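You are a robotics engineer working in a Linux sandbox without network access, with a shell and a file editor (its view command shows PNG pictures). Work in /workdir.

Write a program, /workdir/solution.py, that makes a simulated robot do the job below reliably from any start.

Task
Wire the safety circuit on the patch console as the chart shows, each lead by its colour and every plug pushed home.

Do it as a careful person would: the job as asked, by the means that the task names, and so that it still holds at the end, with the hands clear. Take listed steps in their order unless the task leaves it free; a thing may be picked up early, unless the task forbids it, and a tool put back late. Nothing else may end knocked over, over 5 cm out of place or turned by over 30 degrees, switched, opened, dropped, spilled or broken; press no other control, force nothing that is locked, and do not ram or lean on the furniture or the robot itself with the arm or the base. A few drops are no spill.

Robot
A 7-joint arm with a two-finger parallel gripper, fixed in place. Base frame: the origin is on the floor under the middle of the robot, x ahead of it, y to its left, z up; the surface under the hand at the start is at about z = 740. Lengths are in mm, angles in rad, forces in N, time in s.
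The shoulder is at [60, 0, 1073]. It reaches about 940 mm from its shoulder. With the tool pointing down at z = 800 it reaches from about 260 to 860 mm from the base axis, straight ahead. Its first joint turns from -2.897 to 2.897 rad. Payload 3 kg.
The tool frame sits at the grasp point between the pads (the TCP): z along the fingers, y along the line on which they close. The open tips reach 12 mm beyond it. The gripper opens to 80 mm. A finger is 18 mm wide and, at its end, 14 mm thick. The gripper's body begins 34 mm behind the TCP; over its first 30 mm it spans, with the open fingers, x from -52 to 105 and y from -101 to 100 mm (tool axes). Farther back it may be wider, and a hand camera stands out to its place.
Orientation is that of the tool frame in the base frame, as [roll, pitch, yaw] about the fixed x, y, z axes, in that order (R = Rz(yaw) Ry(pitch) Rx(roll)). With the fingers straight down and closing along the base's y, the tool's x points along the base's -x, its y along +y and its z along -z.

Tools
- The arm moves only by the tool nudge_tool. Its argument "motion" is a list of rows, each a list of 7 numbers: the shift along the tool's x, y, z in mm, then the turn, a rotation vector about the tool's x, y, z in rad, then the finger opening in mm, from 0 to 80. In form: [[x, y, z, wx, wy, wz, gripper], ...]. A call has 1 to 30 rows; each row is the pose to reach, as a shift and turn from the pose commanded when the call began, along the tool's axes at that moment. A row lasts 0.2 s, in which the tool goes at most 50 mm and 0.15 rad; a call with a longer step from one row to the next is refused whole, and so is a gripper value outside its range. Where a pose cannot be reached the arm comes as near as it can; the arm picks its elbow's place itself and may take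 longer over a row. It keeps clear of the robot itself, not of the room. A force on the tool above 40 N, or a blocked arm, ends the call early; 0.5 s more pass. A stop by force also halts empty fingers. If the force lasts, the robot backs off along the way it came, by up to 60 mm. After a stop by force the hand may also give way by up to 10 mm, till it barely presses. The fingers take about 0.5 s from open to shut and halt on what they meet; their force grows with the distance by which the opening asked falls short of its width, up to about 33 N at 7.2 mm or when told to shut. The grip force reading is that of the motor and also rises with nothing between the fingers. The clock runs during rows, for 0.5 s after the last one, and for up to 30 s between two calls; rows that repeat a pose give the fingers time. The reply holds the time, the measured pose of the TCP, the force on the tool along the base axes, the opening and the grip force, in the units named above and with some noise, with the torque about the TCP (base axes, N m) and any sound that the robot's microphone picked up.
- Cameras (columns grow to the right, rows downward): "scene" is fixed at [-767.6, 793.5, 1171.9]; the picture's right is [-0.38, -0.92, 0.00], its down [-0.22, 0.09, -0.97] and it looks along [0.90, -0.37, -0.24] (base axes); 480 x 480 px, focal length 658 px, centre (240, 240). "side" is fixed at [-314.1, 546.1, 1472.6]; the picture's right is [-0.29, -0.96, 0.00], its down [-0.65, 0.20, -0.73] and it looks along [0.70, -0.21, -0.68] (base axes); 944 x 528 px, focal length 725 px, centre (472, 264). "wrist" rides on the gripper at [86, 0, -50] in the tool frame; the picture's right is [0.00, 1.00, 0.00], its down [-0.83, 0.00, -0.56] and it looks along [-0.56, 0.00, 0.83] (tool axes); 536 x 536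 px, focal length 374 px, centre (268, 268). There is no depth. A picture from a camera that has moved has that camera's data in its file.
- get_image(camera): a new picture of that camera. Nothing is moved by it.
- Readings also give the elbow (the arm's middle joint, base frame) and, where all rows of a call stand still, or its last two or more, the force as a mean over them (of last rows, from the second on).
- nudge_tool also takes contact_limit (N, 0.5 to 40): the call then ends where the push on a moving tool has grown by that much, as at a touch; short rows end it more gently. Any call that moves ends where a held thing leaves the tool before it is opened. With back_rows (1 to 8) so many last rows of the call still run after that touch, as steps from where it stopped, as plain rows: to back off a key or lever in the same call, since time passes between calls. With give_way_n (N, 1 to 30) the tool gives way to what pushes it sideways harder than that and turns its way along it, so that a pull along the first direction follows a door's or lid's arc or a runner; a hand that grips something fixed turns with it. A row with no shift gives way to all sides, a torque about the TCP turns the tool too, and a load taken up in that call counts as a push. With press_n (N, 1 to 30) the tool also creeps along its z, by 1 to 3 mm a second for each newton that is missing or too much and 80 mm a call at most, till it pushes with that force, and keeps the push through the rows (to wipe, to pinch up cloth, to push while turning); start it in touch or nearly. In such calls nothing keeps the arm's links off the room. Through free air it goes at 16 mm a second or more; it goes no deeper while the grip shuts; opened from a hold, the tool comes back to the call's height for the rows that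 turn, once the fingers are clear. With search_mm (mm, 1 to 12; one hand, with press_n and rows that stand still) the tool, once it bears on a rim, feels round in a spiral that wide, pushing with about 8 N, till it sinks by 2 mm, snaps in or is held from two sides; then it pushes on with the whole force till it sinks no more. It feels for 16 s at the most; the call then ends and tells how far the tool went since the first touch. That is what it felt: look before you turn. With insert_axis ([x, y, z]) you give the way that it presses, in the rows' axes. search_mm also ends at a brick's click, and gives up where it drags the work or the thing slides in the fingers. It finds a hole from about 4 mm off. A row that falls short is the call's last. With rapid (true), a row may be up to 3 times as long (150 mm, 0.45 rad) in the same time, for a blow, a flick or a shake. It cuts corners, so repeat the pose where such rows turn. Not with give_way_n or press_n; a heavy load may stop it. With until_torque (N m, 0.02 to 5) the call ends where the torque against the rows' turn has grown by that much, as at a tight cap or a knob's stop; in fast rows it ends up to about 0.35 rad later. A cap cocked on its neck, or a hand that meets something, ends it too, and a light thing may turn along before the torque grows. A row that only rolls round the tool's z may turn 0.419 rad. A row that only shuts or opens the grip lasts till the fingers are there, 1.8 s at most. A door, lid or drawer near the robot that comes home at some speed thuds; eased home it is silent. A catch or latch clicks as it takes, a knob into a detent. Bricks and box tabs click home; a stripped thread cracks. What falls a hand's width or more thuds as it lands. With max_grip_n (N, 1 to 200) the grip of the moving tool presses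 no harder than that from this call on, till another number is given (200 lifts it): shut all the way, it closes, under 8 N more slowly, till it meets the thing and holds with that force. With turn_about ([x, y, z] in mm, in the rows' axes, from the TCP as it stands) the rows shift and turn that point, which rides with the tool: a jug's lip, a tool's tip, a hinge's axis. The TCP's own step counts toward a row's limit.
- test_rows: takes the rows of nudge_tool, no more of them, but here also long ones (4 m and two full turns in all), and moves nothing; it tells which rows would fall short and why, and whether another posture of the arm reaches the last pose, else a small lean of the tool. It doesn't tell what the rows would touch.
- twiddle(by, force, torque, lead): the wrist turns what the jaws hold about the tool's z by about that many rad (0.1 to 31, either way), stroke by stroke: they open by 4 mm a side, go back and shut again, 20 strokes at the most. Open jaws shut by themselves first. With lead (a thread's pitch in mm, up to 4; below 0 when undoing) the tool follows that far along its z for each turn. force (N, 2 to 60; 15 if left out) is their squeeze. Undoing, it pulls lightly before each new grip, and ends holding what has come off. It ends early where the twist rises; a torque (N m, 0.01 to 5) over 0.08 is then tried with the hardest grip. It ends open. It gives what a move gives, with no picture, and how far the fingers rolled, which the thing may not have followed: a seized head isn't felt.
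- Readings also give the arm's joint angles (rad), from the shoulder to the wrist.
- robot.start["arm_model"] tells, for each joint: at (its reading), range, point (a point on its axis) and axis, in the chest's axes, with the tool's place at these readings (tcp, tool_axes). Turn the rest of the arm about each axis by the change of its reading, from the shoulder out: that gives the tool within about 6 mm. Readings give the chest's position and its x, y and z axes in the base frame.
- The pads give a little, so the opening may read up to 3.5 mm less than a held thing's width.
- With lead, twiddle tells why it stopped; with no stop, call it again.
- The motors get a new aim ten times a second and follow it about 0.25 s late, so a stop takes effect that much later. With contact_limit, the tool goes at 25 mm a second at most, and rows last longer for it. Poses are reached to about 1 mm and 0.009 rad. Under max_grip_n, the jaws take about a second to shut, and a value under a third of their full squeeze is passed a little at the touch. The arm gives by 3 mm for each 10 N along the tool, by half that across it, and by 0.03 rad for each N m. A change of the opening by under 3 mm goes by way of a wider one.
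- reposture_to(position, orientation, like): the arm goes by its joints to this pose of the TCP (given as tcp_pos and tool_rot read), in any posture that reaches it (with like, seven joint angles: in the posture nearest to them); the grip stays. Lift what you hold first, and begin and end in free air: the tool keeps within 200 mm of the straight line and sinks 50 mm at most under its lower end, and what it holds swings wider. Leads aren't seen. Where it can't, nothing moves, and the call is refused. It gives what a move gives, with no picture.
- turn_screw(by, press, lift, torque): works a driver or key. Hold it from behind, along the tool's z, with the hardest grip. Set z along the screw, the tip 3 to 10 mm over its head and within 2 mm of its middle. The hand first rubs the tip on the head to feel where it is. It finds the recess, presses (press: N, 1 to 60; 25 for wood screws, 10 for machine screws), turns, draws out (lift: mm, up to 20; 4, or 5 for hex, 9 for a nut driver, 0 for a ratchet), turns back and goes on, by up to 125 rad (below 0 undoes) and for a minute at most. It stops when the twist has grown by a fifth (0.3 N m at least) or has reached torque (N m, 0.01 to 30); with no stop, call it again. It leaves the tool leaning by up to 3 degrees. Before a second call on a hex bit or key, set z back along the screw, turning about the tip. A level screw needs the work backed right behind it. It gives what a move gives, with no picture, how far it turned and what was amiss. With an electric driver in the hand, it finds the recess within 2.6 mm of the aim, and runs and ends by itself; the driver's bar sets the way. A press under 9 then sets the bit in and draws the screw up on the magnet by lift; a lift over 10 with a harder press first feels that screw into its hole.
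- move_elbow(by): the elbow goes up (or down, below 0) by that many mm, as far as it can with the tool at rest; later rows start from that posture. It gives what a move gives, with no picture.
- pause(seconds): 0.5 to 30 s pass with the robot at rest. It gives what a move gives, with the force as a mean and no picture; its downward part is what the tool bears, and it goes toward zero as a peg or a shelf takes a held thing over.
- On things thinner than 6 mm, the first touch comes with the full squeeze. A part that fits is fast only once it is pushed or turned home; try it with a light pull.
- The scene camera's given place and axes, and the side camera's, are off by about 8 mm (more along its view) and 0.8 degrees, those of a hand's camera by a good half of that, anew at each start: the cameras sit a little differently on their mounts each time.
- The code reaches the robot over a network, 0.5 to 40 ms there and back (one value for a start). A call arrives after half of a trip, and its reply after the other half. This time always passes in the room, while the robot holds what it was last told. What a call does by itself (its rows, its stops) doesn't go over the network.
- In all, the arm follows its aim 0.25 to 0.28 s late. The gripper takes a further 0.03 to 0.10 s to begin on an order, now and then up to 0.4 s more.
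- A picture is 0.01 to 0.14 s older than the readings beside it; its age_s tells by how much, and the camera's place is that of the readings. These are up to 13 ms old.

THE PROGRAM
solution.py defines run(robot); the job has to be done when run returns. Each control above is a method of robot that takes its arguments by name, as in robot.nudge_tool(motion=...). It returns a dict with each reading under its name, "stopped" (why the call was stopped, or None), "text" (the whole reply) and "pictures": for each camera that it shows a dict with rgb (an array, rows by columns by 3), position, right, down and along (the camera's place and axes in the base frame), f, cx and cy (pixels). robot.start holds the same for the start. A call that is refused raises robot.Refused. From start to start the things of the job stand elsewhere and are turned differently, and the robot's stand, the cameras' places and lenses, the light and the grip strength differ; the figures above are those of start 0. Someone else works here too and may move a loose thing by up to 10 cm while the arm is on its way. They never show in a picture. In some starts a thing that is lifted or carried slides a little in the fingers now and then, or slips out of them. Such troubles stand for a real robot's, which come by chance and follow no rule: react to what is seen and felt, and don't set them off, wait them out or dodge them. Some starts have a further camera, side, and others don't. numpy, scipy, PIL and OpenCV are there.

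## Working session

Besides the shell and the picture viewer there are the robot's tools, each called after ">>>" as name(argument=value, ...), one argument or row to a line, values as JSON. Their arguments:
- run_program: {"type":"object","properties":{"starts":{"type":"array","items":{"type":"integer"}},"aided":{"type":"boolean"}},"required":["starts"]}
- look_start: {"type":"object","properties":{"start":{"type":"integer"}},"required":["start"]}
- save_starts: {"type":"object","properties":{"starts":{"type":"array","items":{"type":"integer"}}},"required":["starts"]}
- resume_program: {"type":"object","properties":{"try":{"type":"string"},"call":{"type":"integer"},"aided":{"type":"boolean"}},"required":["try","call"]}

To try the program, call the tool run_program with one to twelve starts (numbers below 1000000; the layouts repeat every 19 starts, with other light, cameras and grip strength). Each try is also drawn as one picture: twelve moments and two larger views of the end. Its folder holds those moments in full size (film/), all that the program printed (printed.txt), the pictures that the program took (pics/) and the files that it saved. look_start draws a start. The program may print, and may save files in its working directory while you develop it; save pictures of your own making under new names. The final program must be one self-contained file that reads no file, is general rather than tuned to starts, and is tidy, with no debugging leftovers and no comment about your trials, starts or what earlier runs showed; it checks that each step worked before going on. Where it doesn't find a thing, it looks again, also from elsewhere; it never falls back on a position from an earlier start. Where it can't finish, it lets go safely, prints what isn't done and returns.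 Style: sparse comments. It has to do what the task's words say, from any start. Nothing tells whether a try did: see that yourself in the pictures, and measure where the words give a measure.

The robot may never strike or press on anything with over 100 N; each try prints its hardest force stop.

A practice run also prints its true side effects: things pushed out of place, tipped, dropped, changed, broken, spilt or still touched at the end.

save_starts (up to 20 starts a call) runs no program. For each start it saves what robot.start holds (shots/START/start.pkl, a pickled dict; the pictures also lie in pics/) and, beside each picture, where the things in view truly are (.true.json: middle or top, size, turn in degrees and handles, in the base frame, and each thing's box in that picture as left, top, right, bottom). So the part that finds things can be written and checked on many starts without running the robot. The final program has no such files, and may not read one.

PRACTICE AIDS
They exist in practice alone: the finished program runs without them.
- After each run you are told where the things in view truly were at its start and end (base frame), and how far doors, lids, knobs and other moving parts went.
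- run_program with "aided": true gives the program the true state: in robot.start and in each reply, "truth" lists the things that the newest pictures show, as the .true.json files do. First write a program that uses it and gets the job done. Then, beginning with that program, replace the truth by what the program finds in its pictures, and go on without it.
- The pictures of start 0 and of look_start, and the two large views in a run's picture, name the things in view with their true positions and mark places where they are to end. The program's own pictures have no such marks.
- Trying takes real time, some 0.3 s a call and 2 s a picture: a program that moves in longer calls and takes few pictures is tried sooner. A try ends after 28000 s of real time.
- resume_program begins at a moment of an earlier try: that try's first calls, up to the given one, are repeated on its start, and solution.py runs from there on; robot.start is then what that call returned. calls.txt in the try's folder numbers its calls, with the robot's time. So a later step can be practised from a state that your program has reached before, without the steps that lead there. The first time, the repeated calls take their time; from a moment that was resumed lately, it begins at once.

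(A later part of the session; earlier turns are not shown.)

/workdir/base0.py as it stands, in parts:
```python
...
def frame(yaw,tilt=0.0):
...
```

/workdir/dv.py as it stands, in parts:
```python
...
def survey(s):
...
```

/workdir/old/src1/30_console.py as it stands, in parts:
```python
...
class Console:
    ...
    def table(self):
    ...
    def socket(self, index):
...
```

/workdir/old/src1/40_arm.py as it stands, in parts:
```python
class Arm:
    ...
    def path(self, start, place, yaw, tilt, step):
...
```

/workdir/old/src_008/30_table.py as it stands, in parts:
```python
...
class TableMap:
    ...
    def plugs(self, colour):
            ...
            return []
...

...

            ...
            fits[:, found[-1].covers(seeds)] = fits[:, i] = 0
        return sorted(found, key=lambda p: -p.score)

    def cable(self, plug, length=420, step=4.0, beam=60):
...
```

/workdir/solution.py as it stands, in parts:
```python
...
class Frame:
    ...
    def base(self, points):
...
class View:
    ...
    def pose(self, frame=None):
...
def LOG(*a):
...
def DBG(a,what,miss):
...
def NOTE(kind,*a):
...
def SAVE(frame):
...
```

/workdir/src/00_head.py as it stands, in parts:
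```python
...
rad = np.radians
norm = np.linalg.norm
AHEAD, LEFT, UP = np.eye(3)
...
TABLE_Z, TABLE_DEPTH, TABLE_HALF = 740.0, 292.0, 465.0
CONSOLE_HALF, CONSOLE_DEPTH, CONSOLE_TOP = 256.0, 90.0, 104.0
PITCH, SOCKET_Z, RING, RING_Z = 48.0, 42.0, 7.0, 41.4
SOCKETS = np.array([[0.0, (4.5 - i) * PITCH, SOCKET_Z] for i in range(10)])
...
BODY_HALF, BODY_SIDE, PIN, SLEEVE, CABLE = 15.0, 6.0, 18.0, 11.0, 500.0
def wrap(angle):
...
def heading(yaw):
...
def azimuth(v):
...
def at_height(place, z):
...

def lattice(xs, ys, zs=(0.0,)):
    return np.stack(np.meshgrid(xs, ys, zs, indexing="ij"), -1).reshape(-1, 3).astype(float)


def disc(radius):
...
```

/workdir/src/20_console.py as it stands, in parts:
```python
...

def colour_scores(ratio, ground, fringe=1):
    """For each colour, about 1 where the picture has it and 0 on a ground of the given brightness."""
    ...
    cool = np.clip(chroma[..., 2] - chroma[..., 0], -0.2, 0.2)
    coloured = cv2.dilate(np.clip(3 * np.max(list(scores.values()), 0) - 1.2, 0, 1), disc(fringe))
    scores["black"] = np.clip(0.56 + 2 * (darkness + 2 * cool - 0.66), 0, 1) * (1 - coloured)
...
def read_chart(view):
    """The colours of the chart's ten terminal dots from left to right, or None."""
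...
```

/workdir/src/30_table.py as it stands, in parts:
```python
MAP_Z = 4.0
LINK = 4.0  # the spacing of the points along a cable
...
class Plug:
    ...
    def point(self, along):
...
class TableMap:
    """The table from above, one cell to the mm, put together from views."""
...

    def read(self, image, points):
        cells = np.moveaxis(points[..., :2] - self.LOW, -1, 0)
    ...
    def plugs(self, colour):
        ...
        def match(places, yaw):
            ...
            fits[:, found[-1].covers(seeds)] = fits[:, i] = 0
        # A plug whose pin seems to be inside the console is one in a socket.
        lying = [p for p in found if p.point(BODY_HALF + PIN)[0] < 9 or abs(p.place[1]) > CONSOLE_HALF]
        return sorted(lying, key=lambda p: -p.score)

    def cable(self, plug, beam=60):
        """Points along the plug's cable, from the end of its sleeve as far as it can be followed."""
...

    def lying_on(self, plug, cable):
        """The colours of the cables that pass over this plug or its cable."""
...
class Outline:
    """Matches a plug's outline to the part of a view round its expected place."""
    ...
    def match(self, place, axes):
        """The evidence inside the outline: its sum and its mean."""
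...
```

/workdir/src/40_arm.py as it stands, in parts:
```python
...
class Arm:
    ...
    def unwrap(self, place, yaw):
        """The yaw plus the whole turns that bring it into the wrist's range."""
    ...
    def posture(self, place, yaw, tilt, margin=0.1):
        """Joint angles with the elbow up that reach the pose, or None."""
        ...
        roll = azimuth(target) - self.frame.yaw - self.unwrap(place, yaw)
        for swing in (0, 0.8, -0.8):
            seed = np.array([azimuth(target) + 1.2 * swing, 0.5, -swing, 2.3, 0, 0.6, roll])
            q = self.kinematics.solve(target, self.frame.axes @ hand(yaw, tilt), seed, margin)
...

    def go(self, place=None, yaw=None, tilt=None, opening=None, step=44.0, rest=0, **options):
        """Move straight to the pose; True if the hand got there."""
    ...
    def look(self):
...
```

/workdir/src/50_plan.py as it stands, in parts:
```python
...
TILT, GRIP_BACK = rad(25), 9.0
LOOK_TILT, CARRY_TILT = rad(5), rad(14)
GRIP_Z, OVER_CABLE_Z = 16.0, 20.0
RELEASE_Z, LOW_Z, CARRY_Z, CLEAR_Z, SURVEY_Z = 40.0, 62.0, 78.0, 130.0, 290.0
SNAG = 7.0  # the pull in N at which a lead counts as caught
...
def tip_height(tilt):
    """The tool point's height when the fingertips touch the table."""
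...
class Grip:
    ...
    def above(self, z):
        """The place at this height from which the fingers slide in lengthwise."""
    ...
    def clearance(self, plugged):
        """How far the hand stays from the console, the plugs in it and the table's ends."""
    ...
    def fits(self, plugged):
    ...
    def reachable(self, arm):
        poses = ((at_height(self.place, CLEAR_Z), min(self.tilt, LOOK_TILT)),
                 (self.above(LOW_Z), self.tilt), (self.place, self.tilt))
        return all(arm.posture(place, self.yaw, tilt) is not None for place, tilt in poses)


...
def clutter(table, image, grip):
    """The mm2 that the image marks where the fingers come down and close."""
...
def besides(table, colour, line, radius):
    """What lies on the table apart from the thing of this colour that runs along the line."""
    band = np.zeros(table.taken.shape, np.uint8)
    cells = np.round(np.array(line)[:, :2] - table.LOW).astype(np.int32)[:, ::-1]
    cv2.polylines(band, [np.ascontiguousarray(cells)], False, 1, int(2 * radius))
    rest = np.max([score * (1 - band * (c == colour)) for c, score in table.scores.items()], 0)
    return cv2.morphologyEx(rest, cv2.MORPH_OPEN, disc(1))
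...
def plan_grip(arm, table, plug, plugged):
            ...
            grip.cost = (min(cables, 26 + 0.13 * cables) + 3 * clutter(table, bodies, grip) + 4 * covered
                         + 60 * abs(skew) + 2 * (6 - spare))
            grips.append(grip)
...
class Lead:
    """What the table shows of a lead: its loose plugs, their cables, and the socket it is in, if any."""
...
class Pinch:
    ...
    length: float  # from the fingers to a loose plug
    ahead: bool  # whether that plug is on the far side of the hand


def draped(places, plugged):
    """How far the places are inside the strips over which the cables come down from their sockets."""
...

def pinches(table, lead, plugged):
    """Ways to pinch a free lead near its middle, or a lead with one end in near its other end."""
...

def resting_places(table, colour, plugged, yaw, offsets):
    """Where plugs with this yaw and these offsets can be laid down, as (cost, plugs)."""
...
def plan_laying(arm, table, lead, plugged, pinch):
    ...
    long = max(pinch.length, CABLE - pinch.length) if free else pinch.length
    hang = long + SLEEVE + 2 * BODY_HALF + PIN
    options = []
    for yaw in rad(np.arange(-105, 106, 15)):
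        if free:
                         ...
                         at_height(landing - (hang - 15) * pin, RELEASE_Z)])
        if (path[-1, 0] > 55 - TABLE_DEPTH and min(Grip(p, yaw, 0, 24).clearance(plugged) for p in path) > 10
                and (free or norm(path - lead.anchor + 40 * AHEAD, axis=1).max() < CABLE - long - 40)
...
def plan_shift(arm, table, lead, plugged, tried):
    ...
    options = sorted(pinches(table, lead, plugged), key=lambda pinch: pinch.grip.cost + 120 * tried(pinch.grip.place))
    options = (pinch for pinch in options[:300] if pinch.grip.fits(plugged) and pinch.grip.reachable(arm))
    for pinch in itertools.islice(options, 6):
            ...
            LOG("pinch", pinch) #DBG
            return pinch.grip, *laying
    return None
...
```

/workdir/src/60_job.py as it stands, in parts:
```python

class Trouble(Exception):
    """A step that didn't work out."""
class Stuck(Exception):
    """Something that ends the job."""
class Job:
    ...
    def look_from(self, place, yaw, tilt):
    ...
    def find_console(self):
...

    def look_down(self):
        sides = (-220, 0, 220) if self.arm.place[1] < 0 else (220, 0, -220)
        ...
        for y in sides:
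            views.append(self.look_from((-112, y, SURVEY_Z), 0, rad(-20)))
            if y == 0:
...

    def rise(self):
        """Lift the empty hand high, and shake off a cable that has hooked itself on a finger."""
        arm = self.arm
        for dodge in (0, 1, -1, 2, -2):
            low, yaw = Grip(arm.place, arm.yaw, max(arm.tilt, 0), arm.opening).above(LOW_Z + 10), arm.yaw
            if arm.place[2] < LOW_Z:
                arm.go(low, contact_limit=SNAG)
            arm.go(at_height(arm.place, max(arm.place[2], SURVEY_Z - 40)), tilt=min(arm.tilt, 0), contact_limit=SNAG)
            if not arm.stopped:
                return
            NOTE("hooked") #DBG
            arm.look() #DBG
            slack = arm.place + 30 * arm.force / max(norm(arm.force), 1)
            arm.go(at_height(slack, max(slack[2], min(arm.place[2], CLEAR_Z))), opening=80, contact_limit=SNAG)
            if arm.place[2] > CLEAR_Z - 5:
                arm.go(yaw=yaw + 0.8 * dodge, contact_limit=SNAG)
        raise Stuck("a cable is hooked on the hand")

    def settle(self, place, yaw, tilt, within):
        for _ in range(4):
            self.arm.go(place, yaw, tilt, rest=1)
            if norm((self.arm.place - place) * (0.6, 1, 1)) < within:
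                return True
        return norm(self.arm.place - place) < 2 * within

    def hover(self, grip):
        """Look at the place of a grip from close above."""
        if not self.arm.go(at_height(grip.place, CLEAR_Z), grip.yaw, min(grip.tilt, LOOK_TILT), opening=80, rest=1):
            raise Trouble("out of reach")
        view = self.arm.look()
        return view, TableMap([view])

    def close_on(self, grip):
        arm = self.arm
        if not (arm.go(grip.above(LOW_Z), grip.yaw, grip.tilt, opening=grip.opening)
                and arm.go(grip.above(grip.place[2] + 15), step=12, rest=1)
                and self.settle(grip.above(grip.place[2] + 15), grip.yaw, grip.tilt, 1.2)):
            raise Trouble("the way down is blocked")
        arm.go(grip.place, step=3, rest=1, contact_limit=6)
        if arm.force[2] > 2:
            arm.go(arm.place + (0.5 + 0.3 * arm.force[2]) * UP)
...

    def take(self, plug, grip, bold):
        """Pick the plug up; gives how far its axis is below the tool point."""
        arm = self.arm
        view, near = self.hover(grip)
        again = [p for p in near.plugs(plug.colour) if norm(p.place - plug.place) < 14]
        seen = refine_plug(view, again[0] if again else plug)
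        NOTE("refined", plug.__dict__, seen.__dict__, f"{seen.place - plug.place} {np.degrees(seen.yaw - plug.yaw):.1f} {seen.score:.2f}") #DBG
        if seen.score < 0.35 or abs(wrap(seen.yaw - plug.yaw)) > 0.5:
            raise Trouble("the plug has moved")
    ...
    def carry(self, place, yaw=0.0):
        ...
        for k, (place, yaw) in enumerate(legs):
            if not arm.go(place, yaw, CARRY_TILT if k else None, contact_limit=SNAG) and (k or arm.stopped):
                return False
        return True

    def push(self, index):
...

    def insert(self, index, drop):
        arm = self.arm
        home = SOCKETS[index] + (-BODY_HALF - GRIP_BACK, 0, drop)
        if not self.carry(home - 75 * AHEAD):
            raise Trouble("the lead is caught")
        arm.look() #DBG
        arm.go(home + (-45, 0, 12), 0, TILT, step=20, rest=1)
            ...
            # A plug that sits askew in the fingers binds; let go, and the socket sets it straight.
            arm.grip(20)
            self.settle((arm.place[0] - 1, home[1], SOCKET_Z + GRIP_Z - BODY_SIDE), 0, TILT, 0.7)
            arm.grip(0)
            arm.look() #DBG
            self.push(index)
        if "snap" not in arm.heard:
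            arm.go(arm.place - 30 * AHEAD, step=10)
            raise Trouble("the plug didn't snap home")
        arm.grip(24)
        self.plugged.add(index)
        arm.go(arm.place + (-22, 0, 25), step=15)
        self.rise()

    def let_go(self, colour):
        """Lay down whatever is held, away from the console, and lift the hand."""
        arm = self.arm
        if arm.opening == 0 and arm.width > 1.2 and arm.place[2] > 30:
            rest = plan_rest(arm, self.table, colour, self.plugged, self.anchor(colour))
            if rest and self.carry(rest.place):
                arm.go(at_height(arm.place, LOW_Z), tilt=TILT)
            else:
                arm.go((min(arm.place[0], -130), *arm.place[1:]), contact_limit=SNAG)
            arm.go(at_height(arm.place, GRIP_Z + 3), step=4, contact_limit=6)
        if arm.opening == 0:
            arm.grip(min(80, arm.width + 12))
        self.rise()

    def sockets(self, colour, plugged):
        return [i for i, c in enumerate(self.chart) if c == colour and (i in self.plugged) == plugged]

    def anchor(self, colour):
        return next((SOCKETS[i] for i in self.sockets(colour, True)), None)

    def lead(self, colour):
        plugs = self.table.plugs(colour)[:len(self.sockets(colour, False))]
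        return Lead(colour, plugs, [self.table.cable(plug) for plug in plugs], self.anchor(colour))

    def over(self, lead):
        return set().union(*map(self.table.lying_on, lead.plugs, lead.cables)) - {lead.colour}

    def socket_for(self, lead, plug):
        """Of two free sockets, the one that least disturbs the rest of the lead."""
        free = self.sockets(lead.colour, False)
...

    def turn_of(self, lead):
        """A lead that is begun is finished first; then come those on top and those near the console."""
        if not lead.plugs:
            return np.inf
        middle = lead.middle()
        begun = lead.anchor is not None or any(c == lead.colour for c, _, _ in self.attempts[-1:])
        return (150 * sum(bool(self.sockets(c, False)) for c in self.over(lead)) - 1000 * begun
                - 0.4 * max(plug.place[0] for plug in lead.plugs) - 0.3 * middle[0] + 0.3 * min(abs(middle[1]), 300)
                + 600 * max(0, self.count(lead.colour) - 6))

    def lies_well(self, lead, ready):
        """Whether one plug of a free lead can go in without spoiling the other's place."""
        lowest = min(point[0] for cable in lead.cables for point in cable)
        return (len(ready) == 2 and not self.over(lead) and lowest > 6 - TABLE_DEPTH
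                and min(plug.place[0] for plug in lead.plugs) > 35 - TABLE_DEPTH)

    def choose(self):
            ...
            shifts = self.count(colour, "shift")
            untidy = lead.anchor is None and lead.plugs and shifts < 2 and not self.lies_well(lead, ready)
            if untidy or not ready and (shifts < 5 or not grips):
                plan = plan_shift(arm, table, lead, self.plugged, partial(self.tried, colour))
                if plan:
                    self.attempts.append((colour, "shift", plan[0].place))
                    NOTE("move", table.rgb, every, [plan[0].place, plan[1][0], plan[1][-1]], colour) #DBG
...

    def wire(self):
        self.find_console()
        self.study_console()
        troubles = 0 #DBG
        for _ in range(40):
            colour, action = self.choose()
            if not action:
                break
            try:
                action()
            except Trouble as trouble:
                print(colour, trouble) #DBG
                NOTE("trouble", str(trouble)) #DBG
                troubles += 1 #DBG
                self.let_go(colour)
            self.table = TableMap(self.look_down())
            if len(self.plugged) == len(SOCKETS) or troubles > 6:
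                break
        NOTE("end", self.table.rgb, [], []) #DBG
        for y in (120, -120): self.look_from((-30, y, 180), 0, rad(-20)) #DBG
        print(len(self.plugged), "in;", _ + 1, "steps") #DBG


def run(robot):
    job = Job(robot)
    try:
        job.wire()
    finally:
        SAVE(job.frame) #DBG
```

View /workdir/view/a.png

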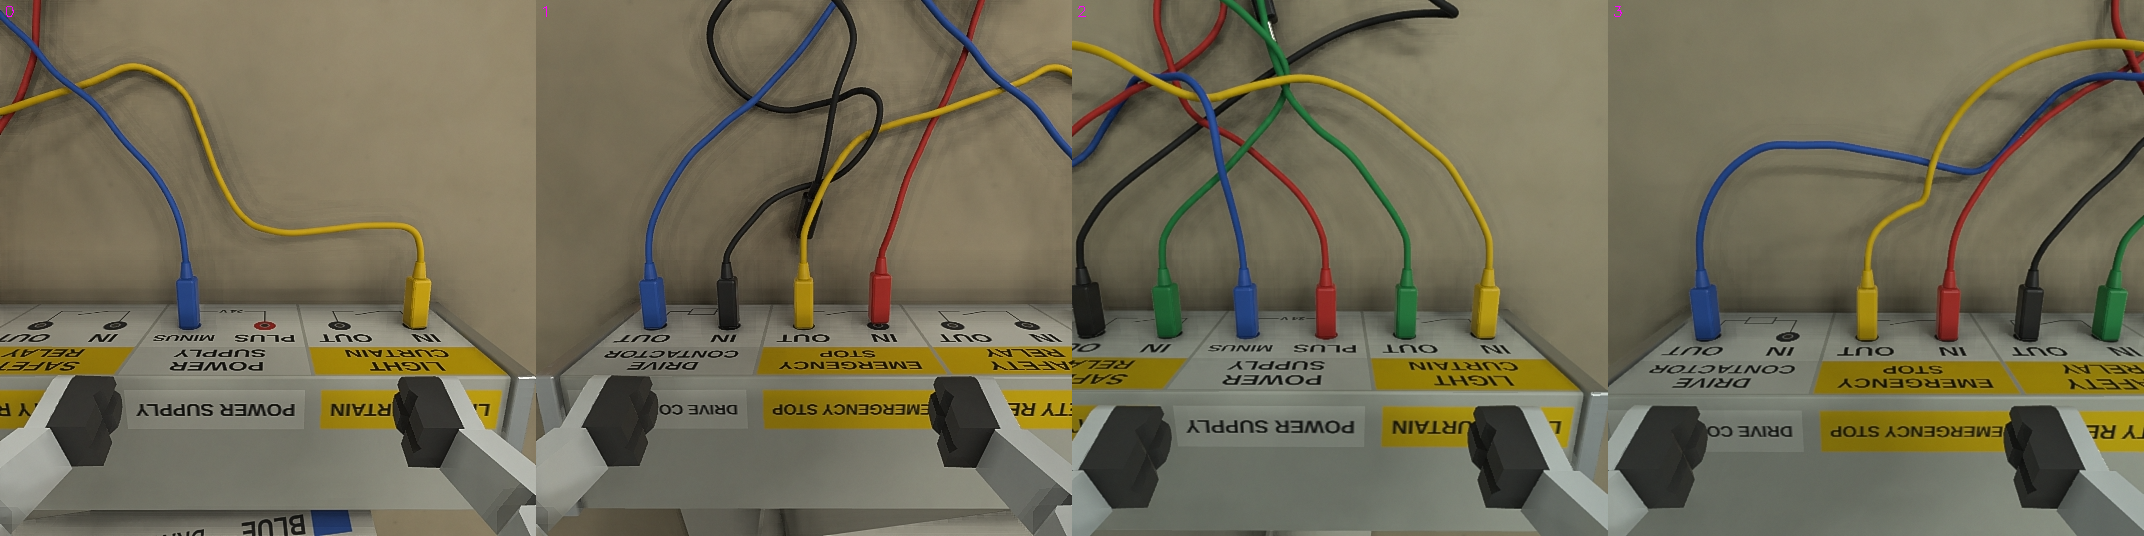

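```bash
cd /workdir; python - <<'E'
def sub(path,pairs):
    s=open(path).read()
    for a,b in pairs:
        assert a in s,(path,a)
        s=s.replace(a,b)
    open(path,'w').write(s)
def between(path,a,b,new):
    s=open(path).read(); i=s.index(a); j=s.index(b,i) if b else len(s)
    open(path,'w').write(s[:i]+new+s[j:])

sub('src/00_head.py',[('def lattice(','''def slide(eye, points, z):
    """The points, moved along the lines of sight from the eye to a height."""
    return eye + (points - eye) * ((z - eye[2]) / (points[..., 2] - eye[2]))[..., None]


def lattice(''')])

T='src/30_table.py'
sub(T,[('''        # A plug whose pin seems to be inside the console is one in a socket.
        lying = [p for p in found if p.point(BODY_HALF + PIN)[0] < 9 or abs(p.place[1]) > CONSOLE_HALF]
        return sorted(lying, key=lambda p: -p.score)
''','''        return sorted(found, key=lambda p: -p.score)
''')])
between(T,'    def cable(self, plug','    def lying_on','''    def trace(self, colour, start, yaw, beam=60):
        """Points along a cable, from the start as far as it can be followed."""
        evidence = cv2.GaussianBlur(self.evidence(colour), (0, 0), 1.0)
        bends = rad(np.arange(-24, 25, 6))
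        paths, yaws, totals = at_height(start, MAP_Z)[None, None], np.array([yaw]), np.zeros(1)
        best, best_total = paths[0], 0.0
        for _ in range(int(CABLE / LINK)):
            new_yaws = (yaws[:, None] + bends).ravel()
            parents = np.repeat(np.arange(len(yaws)), len(bends))
            tips = paths[parents, -1] + LINK * heading(new_yaws)
            fresh = norm(paths[parents, :-3] - tips[:, None], axis=2).min(1, initial=np.inf) > 3
            gains = np.minimum(self.read(evidence, tips), fresh) - 0.1 - 3 * np.tile(bends, len(yaws)) ** 2
            order = np.argsort(-(totals[parents] + gains))
            cells = np.column_stack([tips[order, :2] / 1.5, new_yaws[order] / 0.2]).round()
            keep = order[np.sort(np.unique(cells, axis=0, return_index=True)[1])][:beam]
            paths = np.concatenate([paths[parents[keep]], tips[keep, None]], 1)
            yaws, totals = new_yaws[keep], totals[parents[keep]] + gains[keep]
            if totals[0] > best_total:
                best, best_total = paths[0], totals[0]
            elif totals[0] < best_total - 5:
                break
        return best

    def cable(self, plug):
        return self.trace(plug.colour, plug.point(-BODY_HALF - SLEEVE), plug.yaw + np.pi)

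    def band(self, line, radius):
        """Marks the cells near a line."""
        cells = np.round(np.array(line)[:, :2] - self.LOW).astype(np.int32)[:, ::-1]
        blank = np.zeros(self.seen.shape, np.uint8)
        return cv2.polylines(blank, [np.ascontiguousarray(cells)], False, 1, int(2 * radius))

    def strays(self, colour, known):
        """Further pieces of a colour's cable, beside the known lines."""
        seeds = cv2.GaussianBlur(self.scores[colour], (0, 0), 1.0)
        seeds = (seeds > 0.6) * (seeds + np.minimum(self.room(colour), 20) / 10)
        for line in known:
            seeds *= 1 - self.band(line, 9)
        for _ in range(5):
            if not seeds.any():
                return
            seed = at_height(self.LOW + np.unravel_index(seeds.argmax(), seeds.shape), MAP_Z)
            yaw = max(rad(np.arange(0, 180, 10)),
                      key=lambda a: self.read(self.scores[colour], seed + np.outer(range(-9, 10), heading(a))).sum())
            line = np.concatenate([self.trace(colour, seed, yaw + np.pi)[::-1], self.trace(colour, seed, yaw)[1:]])
            seeds *= 1 - self.band([line[0], *line], 9)
            if len(line) > 12:
                yield line

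''')

A='src/40_arm.py'
sub(A,[('''        for swing in (0, 0.8, -0.8):
''','''        if not self.kinematics.low[6] + 0.15 < roll < self.kinematics.high[6] - 0.15:
            return None
        for swing in (0, 0.8, -0.8):
'''),('''    def go(self,''','''    def nearest(self, place, yaw, tilt):
        """The place, moved towards the middle of the arm's range as far as it takes to be reached."""
        target = self.frame.base(place)
        way = np.sign(550 - norm(target[:2])) * heading(azimuth(target) - self.frame.yaw)
        places = place + np.outer(range(0, 240, 20), way)
        return next((p for p in places if self.posture(p, yaw, tilt) is not None), place)

    def go(self,''')])

P='src/50_plan.py'
sub(P,[('''        poses = ((at_height(self.place, CLEAR_Z), min(self.tilt, LOOK_TILT)),
                 (self.above(LOW_Z), self.tilt), (self.place, self.tilt))
        return all(arm.posture(place, self.yaw, tilt) is not None for place, tilt in poses)
''','''        return all(arm.posture(place, self.yaw, self.tilt) is not None for place in (self.above(LOW_Z), self.place))
'''),('''    band = np.zeros(table.taken.shape, np.uint8)
    cells = np.round(np.array(line)[:, :2] - table.LOW).astype(np.int32)[:, ::-1]
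    cv2.polylines(band, [np.ascontiguousarray(cells)], False, 1, int(2 * radius))
''','''    band = table.band(line, radius)
'''),("GRIP_Z, OVER_CABLE_Z = 16.0, 20.0","GRIP_Z, OVER_CABLE_Z = 17.0, 20.0"),
("+ 60 * abs(skew) + 2 * (6 - spare))","+ 60 * abs(skew) + 2 * (6 - spare) + 300 * max(0, 0.85 - plug.score))"),
('''    hang = long + SLEEVE''','''    hang = (long if free else min(long, 110)) + SLEEVE'''),
('''        if (path[-1, 0] > 55 - TABLE_DEPTH and''','''        if (path[-1, 0] > margin - TABLE_DEPTH and'''),
('''    options = []
    for yaw in rad(np.arange(-105''','''    margin = 55 + (0.5 * max(0, long - 350) if free else 0)
    options = []
    for yaw in rad(np.arange(-105'''),
])
between(P,'def pinches(','def resting_places','''def strands(table, lead):
    """The lead's visible pieces, as (points, length from a loose plug to the first, cost of the doubt)."""
    yield from ((cable, 0, 0) for cable in lead.cables)
    known = [[plug.point(20), *cable] for plug, cable in zip(lead.plugs, lead.cables)]
    for line in table.strays(lead.colour, known):
        if lead.anchor is None:
            yield line, (CABLE - LINK * len(line)) / 2, 120
            continue
        ends = norm(line[[0, -1]] - table.flat(lead.anchor - BODY_HALF * AHEAD), axis=1)
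        line = line if ends[1] < ends[0] else line[::-1]
        if ends.min() < 30:
            yield line, max(0, CABLE + 35 - LINK * len(line)), 40
        else:
            yield line, 30, 120


def pinches(table, lead, plugged):
    """Ways to pinch a free lead near its middle, or a lead with one end in near its other end."""
    room = table.room(lead.colour)
    best, farthest = (CABLE / 2, CABLE - 20) if lead.anchor is None else (60, 280)
    for cable, first, doubt in strands(table, lead):
        for i in range(3, len(cable) - 3, 2):
            length = first + LINK * i
            if not 20 <= length <= farthest or table.read(table.scores[lead.colour], cable[i:i + 1]) < 0.5:
                continue
            others = besides(table, lead.colour, cable[max(0, i - 8):i + 9], 5)
            along = azimuth(cable[i - 2] - cable[i + 2])
            cost = (doubt + (length - best) ** 2 / 120 + 2 * max(0, 35 - table.read(room, cable[i:i + 1])[0])
                    + 2 * draped(cable[i], plugged) + 3 * max(0, 15 - TABLE_DEPTH - cable[i, 0]))
            grips = []
            for back, skew, tilt in itertools.product((0, np.pi), rad(np.arange(-60, 61, 15)), rad([8, 25, -18])):
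                opening = 2 * (3 / np.cos(skew) + 8 * np.tan(abs(skew)) + 5)
                grip = Grip(at_height(cable[i], tip_height(tilt) + 1), wrap(along + back + skew), tilt, opening)
                if abs(grip.yaw) < rad(125) and grip.clearance(plugged) > 5:
                    grip.cost = (cost + 40 * skew ** 2 + 40 * abs(tilt - rad(8)) + 5 * back
                                 + 1.5 * clutter(table, others, grip))
                    grips.append(grip)
            for grip in sorted(grips, key=lambda g: g.cost)[:12]:
                yield Pinch(grip, length, along)


''')
sub(P,[('''    ahead: bool  # whether that plug is on the far side of the hand
''','''    along: float  # the cable's direction towards that plug

    @property
    def ahead(self):
        return np.cos(self.grip.yaw - self.along) > 0
'''),("for pinch in options[:300] if","for pinch in options[:500] if"),
("return pinch.grip, *laying","return pinch, *laying")])
sub(T,[('''    def read(self, image, points):''','''    def flat(self, point):
        """Where the map shows a point near the middle that is above the table."""
        return slide(self.views[0].pose()[0], point, MAP_Z)

    def read(self, image, points):''')])

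J='src/60_job.py'
between(J,'    def rise(self):','    def take(self','''    def rise(self):
        """Lift the empty hand high, and shake off a cable that has hooked itself on a finger."""
        arm = self.arm
        for dodge in (0, 1, -1, 2, -2):
            yaw, tilt = arm.yaw, min(arm.tilt, 0)
            if arm.place[2] < LOW_Z:
                arm.go(Grip(arm.place, yaw, max(arm.tilt, 0), 0).above(LOW_Z + 10), contact_limit=SNAG)
            arm.go(arm.nearest(at_height(arm.place, max(arm.place[2], SURVEY_Z - 40)), yaw, tilt),
                   tilt=tilt, contact_limit=SNAG)
            if not arm.stopped:
                return
            NOTE("hooked") #DBG
            arm.look() #DBG
            slack = arm.place + 30 * arm.force / max(norm(arm.force), 1)
            arm.go(at_height(slack, max(slack[2], min(arm.place[2], CLEAR_Z))), opening=80, contact_limit=SNAG)
            if arm.place[2] > CLEAR_Z - 5:
                arm.go(yaw=yaw + 0.8 * dodge, contact_limit=SNAG)
        raise Stuck("a cable is hooked on the hand")

    def settle(self, place, yaw, tilt, within):
        for _ in range(4):
            self.arm.go(place, yaw, tilt, rest=1)
            if norm((self.arm.place - place) * (0.6, 1, 1)) < within:
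                return True
        return norm(self.arm.place - place) < 2 * within

    def hover(self, grip, aside=0.0):
        """Look at the place of a grip from close above."""
        tilt = min(grip.tilt, LOOK_TILT)
        place = at_height(grip.place + aside * heading(grip.yaw + np.pi / 2), CLEAR_Z)
        view = self.look_from(self.arm.nearest(place, grip.yaw, tilt), grip.yaw, tilt)
        if self.arm.stopped:
            raise Trouble("the way is blocked")
        return view

    def close_on(self, grip):
        arm = self.arm
        high, low = grip.above(max(LOW_Z, grip.place[2] + 25)), grip.above(grip.place[2] + 15)
        if not (arm.go(high, grip.yaw, grip.tilt, opening=grip.opening) and arm.go(low, step=12, rest=1)
                and self.settle(low, grip.yaw, grip.tilt, 1.2)):
            raise Trouble("the way down is blocked")
        if arm.go(grip.above(grip.place[2] + 3), step=4, rest=1, contact_limit=6):
            arm.go(grip.place, step=1, rest=1, contact_limit=4)
        if arm.force[2] > 2:
            arm.go(arm.place + (0.5 + 0.3 * arm.force[2]) * UP)
        arm.grip(0)

    def spot_cable(self, colour, pinch):
        """The grip, set right by two close views, for a stiff loop may stand well above the table."""
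        grip, eye = pinch.grip, self.table.eye(pinch.grip.place)
        heights, offsets = np.arange(2, 80, 1.5), np.arange(-6, 6.1, 0.5)
        places = (slide(eye, at_height(grip.place, MAP_Z), heights)[:, None]
                  + np.outer(offsets, heading(pinch.along + np.pi / 2)))
        pieces = places[:, :, None] + np.outer((-5, 0, 5), heading(pinch.along))
        scores = []
        for aside in (-25, 25):
            view = self.hover(grip, aside)
            near = TableMap([view])
            blurred = cv2.GaussianBlur(near.scores[colour], (0, 0), 1.5)
            scores.append(near.read(blurred, slide(view.pose()[0], pieces, MAP_Z)).mean(-1))
        score = np.min(scores, 0) - 0.02 * abs(offsets) - 0.002 * heights[:, None]
        place = places[np.unravel_index(score.argmax(), score.shape)]
        NOTE("spotted", f"{place - at_height(grip.place, 0)} {score.max():.2f}") #DBG
        if score.max() < 0.2:
            raise Trouble("the cable has moved")
        grip = replace(grip, place=at_height(place, max(grip.place[2], place[2] + 4)))
        if not grip.fits(self.plugged):
            raise Trouble("the cable is too near the console")
        return grip

    def shift(self, colour, pinch, path, yaw):
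        """Lift a lead by its cable and lay it down again along the path."""
        arm = self.arm
        grip = self.spot_cable(colour, pinch)
        self.close_on(grip)
        if arm.width < 1.2:
            raise Trouble("the cable was missed")
        tilt = min(grip.tilt, 0)
        clear, top = (arm.nearest(at_height(grip.place, z), grip.yaw, tilt) for z in (CLEAR_Z, path[0, 2]))
        halfway = (arm.unwrap(top, grip.yaw) + arm.unwrap(path[0], yaw)) / 2
        legs = [(grip.above(max(LOW_Z, grip.place[2] + 15)), grip.yaw, grip.tilt),
                (clear, grip.yaw, tilt), (top, grip.yaw, tilt),
                (arm.nearest((top + path[0]) / 2, halfway, 0), halfway, 0), *((place, yaw, 0) for place in path)]
        for k, leg in enumerate(legs):
            arm.go(*leg, contact_limit=SNAG)
            if k in (0, len(legs) - 3): arm.look() #DBG
            if arm.width < 1.2:
                raise Trouble("the cable has slipped out")
            if arm.stopped and k < len(legs) - 1:
                for back in legs[:k][::-1]:
                    arm.go(*back, contact_limit=SNAG)
                arm.grip(16)
                raise Trouble("the lead is caught")
        arm.grip(16)
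        self.rise()

''')
sub(J,[('''        view, near = self.hover(grip)
''','''        view = self.hover(grip)
        near = TableMap([view])
'''),("if seen.score < 0.35 or abs(wrap(seen.yaw - plug.yaw)) > 0.5:","if seen.score < 0.35 or abs(wrap(seen.yaw - plug.yaw)) > 0.5 or norm(seen.place - plug.place) > 6 and not bold:"),
('''            if not arm.go(place, yaw, CARRY_TILT if k else None, contact_limit=SNAG) and (k or arm.stopped):
                return False
''','''            arm.go(place, yaw, CARRY_TILT if k else None, contact_limit=SNAG)
            if arm.stopped:
                return False
'''),
('''        return True

    def push''','''        return norm(arm.place - goal) < 15

    def push'''),
('''        if not self.carry(home - 75 * AHEAD):
            raise Trouble("the lead is caught")
''','''        if not self.carry(home - 75 * AHEAD):
            raise Trouble("the lead is caught" if arm.width > 9 else "the plug has slipped out")
'''),
('''            arm.grip(20)
            self.settle((arm.place[0] - 1, home[1], SOCKET_Z + GRIP_Z - BODY_SIDE), 0, TILT, 0.7)
            arm.grip(0)
            arm.look() #DBG
            self.push(index)
''','''            arm.grip(20)
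            self.push_anew(index, arm.place[0] - 1)
'''),
('''        arm.grip(24)
        self.plugged.add(index)
        arm.go(arm.place + (-22, 0, 25), step=15)
        self.rise()
''','''        self.plugged.add(index)
        self.leave_socket()

    def leave_socket(self):
        self.arm.grip(24)
        self.arm.go(self.arm.place + (-22, 0, 25), step=15)
        self.rise()

    def press_home(self, index, gap):
        """Push in a plug that stands out of its socket."""
        x = -BODY_HALF - GRIP_BACK - gap
        place = (x - 22, SOCKETS[index, 1], SOCKET_Z + GRIP_Z + 19)
        if not (self.arm.go(at_height(place, CLEAR_Z + 20), 0, TILT, opening=24) and self.arm.go(place, step=20)):
            raise Trouble("the way down is blocked")
        self.push_anew(index, x)
        self.leave_socket()

    def inspect(self):
        """Look at all sockets, forget the plugs that are gone, and give the gaps of those not fully in."""
        gaps, loose = np.arange(-4, PIN, 0.5), {}
        for half in (range(5), range(5, 10)):
            view = self.look_from((-30, SOCKETS[half, 1].mean(), 180), 0, rad(-20))
            for index in self.plugged.intersection(half):
                home = SOCKETS[index] - BODY_HALF * AHEAD
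                outline = Outline(view, self.chart[index], home)
                _, score, gap = max((*outline.match(home - gap * AHEAD, np.eye(3)), gap) for gap in gaps)
                LOG("seated", index, gap, round(score, 2)) #DBG
                if score < 0.1:
                    self.plugged.remove(index)
                elif gap > 2.7:
                    loose[index] = gap
        return loose
'''),
('''    def insert(self, index, drop):''','''    def push_anew(self, index, x):
        """Take a fresh hold of a plug that sticks in its socket, and push."""
        self.settle((x, SOCKETS[index, 1], SOCKET_Z + GRIP_Z - BODY_SIDE), 0, TILT, 0.7)
        self.arm.grip(0)
        self.arm.look() #DBG
        self.push(index)

    def insert(self, index, drop):'''),
('''        plugs = self.table.plugs(colour)[:len(self.sockets(colour, False))]
        return Lead(colour, plugs, [self.table.cable(plug) for plug in plugs], self.anchor(colour))
''','''        table, anchor = self.table, self.anchor(colour)
        plugs = table.plugs(colour)
        if anchor is not None:
            seated = table.flat(anchor - (BODY_HALF + 10) * AHEAD)
            plugs = [plug for plug in plugs if norm(plug.place - seated) > 22]
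        plugs = plugs[:len(self.sockets(colour, False))]
        return Lead(colour, plugs, [table.cable(plug) for plug in plugs], anchor)
'''),
])
between(J,'    def turn_of(self','    def lies_well','''    def turn_of(self, lead):
        """A lead that is begun is finished first; then come those on top and those near the console."""
        begun = lead.anchor is not None or any(c == lead.colour for c, _, _ in self.attempts[-1:])
        turn = 600 * max(0, self.count(lead.colour) - 7) - 1000 * begun
        if not lead.plugs:
            return turn + 300
        middle = lead.middle()
        return (turn + 150 * sum(bool(self.sockets(c, False)) for c in self.over(lead))
                - 0.4 * max(plug.place[0] for plug in lead.plugs) - 0.3 * middle[0] + 0.3 * min(abs(middle[1]), 300))

'''.replace('turn = 600','rank = 600').replace('return turn +','return rank +').replace('(turn + 150','(rank + 150'))
sub(J,[("untidy = lead.anchor is None and lead.plugs and shifts < 2 and not self.lies_well(lead, ready)","untidy = lead.anchor is None and shifts < 3 and not self.lies_well(lead, ready)"),
("shifts < 5 or","shifts < 6 or"),("plan[0].place","plan[0].grip.place"),
('''        lowest = min(point[0] for cable in lead.cables for point in cable)
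        return (len(ready) == 2 and not self.over(lead) and lowest > 6 - TABLE_DEPTH
''','''        return (len(ready) == 2 and not self.over(lead) and np.concatenate(lead.cables)[:, 0].min() > 6 - TABLE_DEPTH
''')])
between(J,'    def wire(self):',None,'''    def wire(self):
        """Work until an inspection finds every plug home."""
        self.find_console()
        self.study_console()
        idle = 0
        for step in range(MOST_STEPS):
            colour, action = self.choose()
            if not action:
                plugged, loose = len(self.plugged), self.inspect()
                if not loose and len(self.plugged) == len(SOCKETS):
                    NOTE("end", self.table.rgb, [], []) #DBG
                    print(step, "steps") #DBG
                    return
                idle += not loose and plugged == len(self.plugged)
                if idle > 2:
                    raise Stuck("no way was found to get at the remaining plugs")
                if loose:
                    index, gap = loose.popitem()
                    print("press", index, gap) #DBG
                    colour, action = self.chart[index], partial(self.press_home, index, gap)
            try:
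                if action:
                    action()
            except Trouble as trouble:
                print(f"{colour} lead: {trouble}; trying again")
                NOTE("trouble", str(trouble)) #DBG
                self.let_go(colour)
            self.table = TableMap(self.look_down(15 * idle))
        raise Stuck("it took too many attempts")

    def give_up(self, reason):
        missing = [f"socket {i + 1} ({c})" for i, c in enumerate(self.chart or ()) if i not in self.plugged]
        print(f"Not finished: {reason}. Not wired: {', '.join(missing) or 'not known'}.")
        if self.arm.opening < 80:
            self.arm.grip(min(80, self.arm.width + 12))
            self.arm.go(at_height(self.arm.place, max(self.arm.place[2], CLEAR_Z + 40)), contact_limit=SNAG)


def run(robot):
    job = Job(robot)
    try:
        job.wire()
    except (Stuck, robot.Refused) as reason:
        job.give_up(reason)
    finally: #DBG
        SAVE(job.frame) #DBG
''')
sub(J,[("def look_down(self):","def look_down(self, aside=0):"),("self.look_from((-112, y, SURVEY_Z)","self.look_from((-112, y + aside, SURVEY_Z)"),
('class Trouble(Exception):','MOST_STEPS = 32\n\n\nclass Trouble(Exception):')])
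sub('src/20_console.py',[("disc(fringe))","disc(fringe))"),("def colour_scores(ratio, ground, fringe=1):","def colour_scores(ratio, ground, fringe=2):")])
E
./mk.sh; python -m pyflakes solution.py 2>/dev/null | head
cat > v15.py <<'E'
from rp import *
import time
for run,at in (('011_start4',8),('011_start11',7),('011_start11',139),('011_start11',151),('011_start9',183),('011_start9',145),('011_start9',152),('011_start9',121)):
    J=job(run,at); t=time.time(); got=[]
    lib.NOTE=lambda *a: got.append(a)
    c,a=J.choose(); g=got[-1]
    print(run,at,sorted(J.plugged),c,g[0],np.array(g[3]).round().tolist(),f'{time.time()-t:.1f}s')
for s in range(19):
    F,V=dv.survey(s); print(''.join(c[0] if c!='black' else 'k' for c in read_chart(V[0]) or ['?']),end=' ')
E
python v15.py
```

```text
011_start4 8 [] black move [[-47.0, 278.0, 14.0], [-133.0, -46.0, 356.0], [-209.0, 240.0, 40.0]] 2.6s
011_start11 7 [] yellow move [[-44.0, 189.0, 16.0], [-148.0, 326.0, 368.0], [-227.0, 29.0, 40.0]] 2.5s
011_start11 139 [0, 2, 3, 5, 6, 7, 8, 9] green move [[-285.0, -255.0, 16.0], [-205.0, 368.0, 424.0], [-205.0, 4.0, 40.0]] 1.1s
011_start11 151 [0, 2, 3, 4, 5, 6, 7, 8, 9] green move [[-256.0, -70.0, 16.0], [-82.0, 280.0, 214.0], [-236.0, 280.0, 40.0]] 0.9s
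011_start9 183 [0, 1, 2, 3, 4, 5, 6, 7, 9] black move [[-181.0, 193.0, 14.0], [-142.0, -340.0, 146.0], [-228.0, -340.0, 40.0]] 0.8s
011_start9 145 [0, 1, 2, 4, 5, 6, 7] black move [[-158.0, 167.0, 14.0], [-142.0, -340.0, 146.0], [-228.0, -340.0, 40.0]] 0.9s
011_start9 152 [0, 1, 2, 4, 5, 6, 7] black move [[-122.0, 19.0, 16.0], [-127.0, 220.0, 156.0], [-223.0, 220.0, 40.0]] 1.4s
011_start9 121 [0, 1, 2, 4, 6, 7] black move [[-118.0, 29.0, 14.0], [-61.0, -362.0, 398.0], [-230.0, -69.0, 40.0]] 1.4s
ygrbgkrykb ygrbgkrykb ygrbgkrykb ygrbgkrykb ygrbgkrykb ygrbgkrykb ygrbgkrykb ygrbgkrykb ygrbgkrykb ygrbgkrykb ygrbgkrykb ygrbgkrykb ygrbgkrykb ygrbgkrykb ygrbgkrykb ygrbgkrykb ygrbgkrykb ygrbgkrykb ygrbgkrykb 
```

```bash
cd /workdir; cat > ed.py <<'E'
def sub(path,pairs):
    s=open(path).read()
    for a,b in pairs:
        assert a in s,(path,a)
        s=s.replace(a,b)
    open(path,'w').write(s)
def between(path,a,b,new):
    s=open(path).read(); i=s.index(a); j=s.index(b,i) if b else len(s)
    open(path,'w').write(s[:i]+new+s[j:])
H,V,C,T,A,P,J=['src/'+n for n in('00_head.py','10_view.py','20_console.py','30_table.py','40_arm.py','50_plan.py','60_job.py')]
E
python - <<'E'
from ed import *
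between(P,'def strands(','def pinches(','''def strands(table, lead):
    """The lead's visible pieces: their points, each point's length from a loose plug, and the cost of doubt."""
    yield from ((cable, LINK * np.arange(len(cable)), 0) for cable in lead.cables)
    known = [[plug.point(20), *cable] for plug, cable in zip(lead.plugs, lead.cables)]
    seated = np.inf if lead.anchor is None else table.flat(lead.anchor - BODY_HALF * AHEAD)
    for line in table.strays(lead.colour, known):
        line = line if norm(line[-1] - seated) < norm(line[0] - seated) else line[::-1]
        if norm(line[-1] - seated) < 30:
            yield line, CABLE + 35 - LINK * np.arange(len(line))[::-1], 40
        else:
            yield line, np.full(len(line), 100.0), 100


''')
sub(P,[("for cable, first, doubt in","for cable, lengths, doubt in"),("length = first + LINK * i","length = lengths[i]")])
E
./mk.sh; python v15.py | head -8
```

```text
011_start4 8 [] black move [[-47.0, 278.0, 14.0], [-133.0, -46.0, 356.0], [-209.0, 240.0, 40.0]] 3.5s
011_start11 7 [] yellow move [[-44.0, 189.0, 16.0], [-148.0, 326.0, 368.0], [-227.0, 29.0, 40.0]] 3.6s
011_start11 139 [0, 2, 3, 5, 6, 7, 8, 9] green move [[-285.0, -255.0, 16.0], [-205.0, 368.0, 424.0], [-205.0, 4.0, 40.0]] 1.4s
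011_start11 151 [0, 2, 3, 4, 5, 6, 7, 8, 9] green move [[-256.0, -70.0, 16.0], [-82.0, 280.0, 214.0], [-236.0, 280.0, 40.0]] 1.4s
011_start9 183 [0, 1, 2, 3, 4, 5, 6, 7, 9] black move [[-181.0, 193.0, 14.0], [-82.0, -320.0, 204.0], [-226.0, -320.0, 40.0]] 1.3s
011_start9 145 [0, 1, 2, 4, 5, 6, 7] black move [[-158.0, 167.0, 14.0], [-82.0, -320.0, 204.0], [-226.0, -320.0, 40.0]] 1.2s
011_start9 152 [0, 1, 2, 4, 5, 6, 7] black move [[-122.0, 19.0, 16.0], [-127.0, 220.0, 156.0], [-223.0, 220.0, 40.0]] 1.8s
011_start9 121 [0, 1, 2, 4, 6, 7] black move [[-123.0, 192.0, 16.0], [-148.0, -366.0, 392.0], [-234.0, -46.0, 40.0]] 2.0s
```

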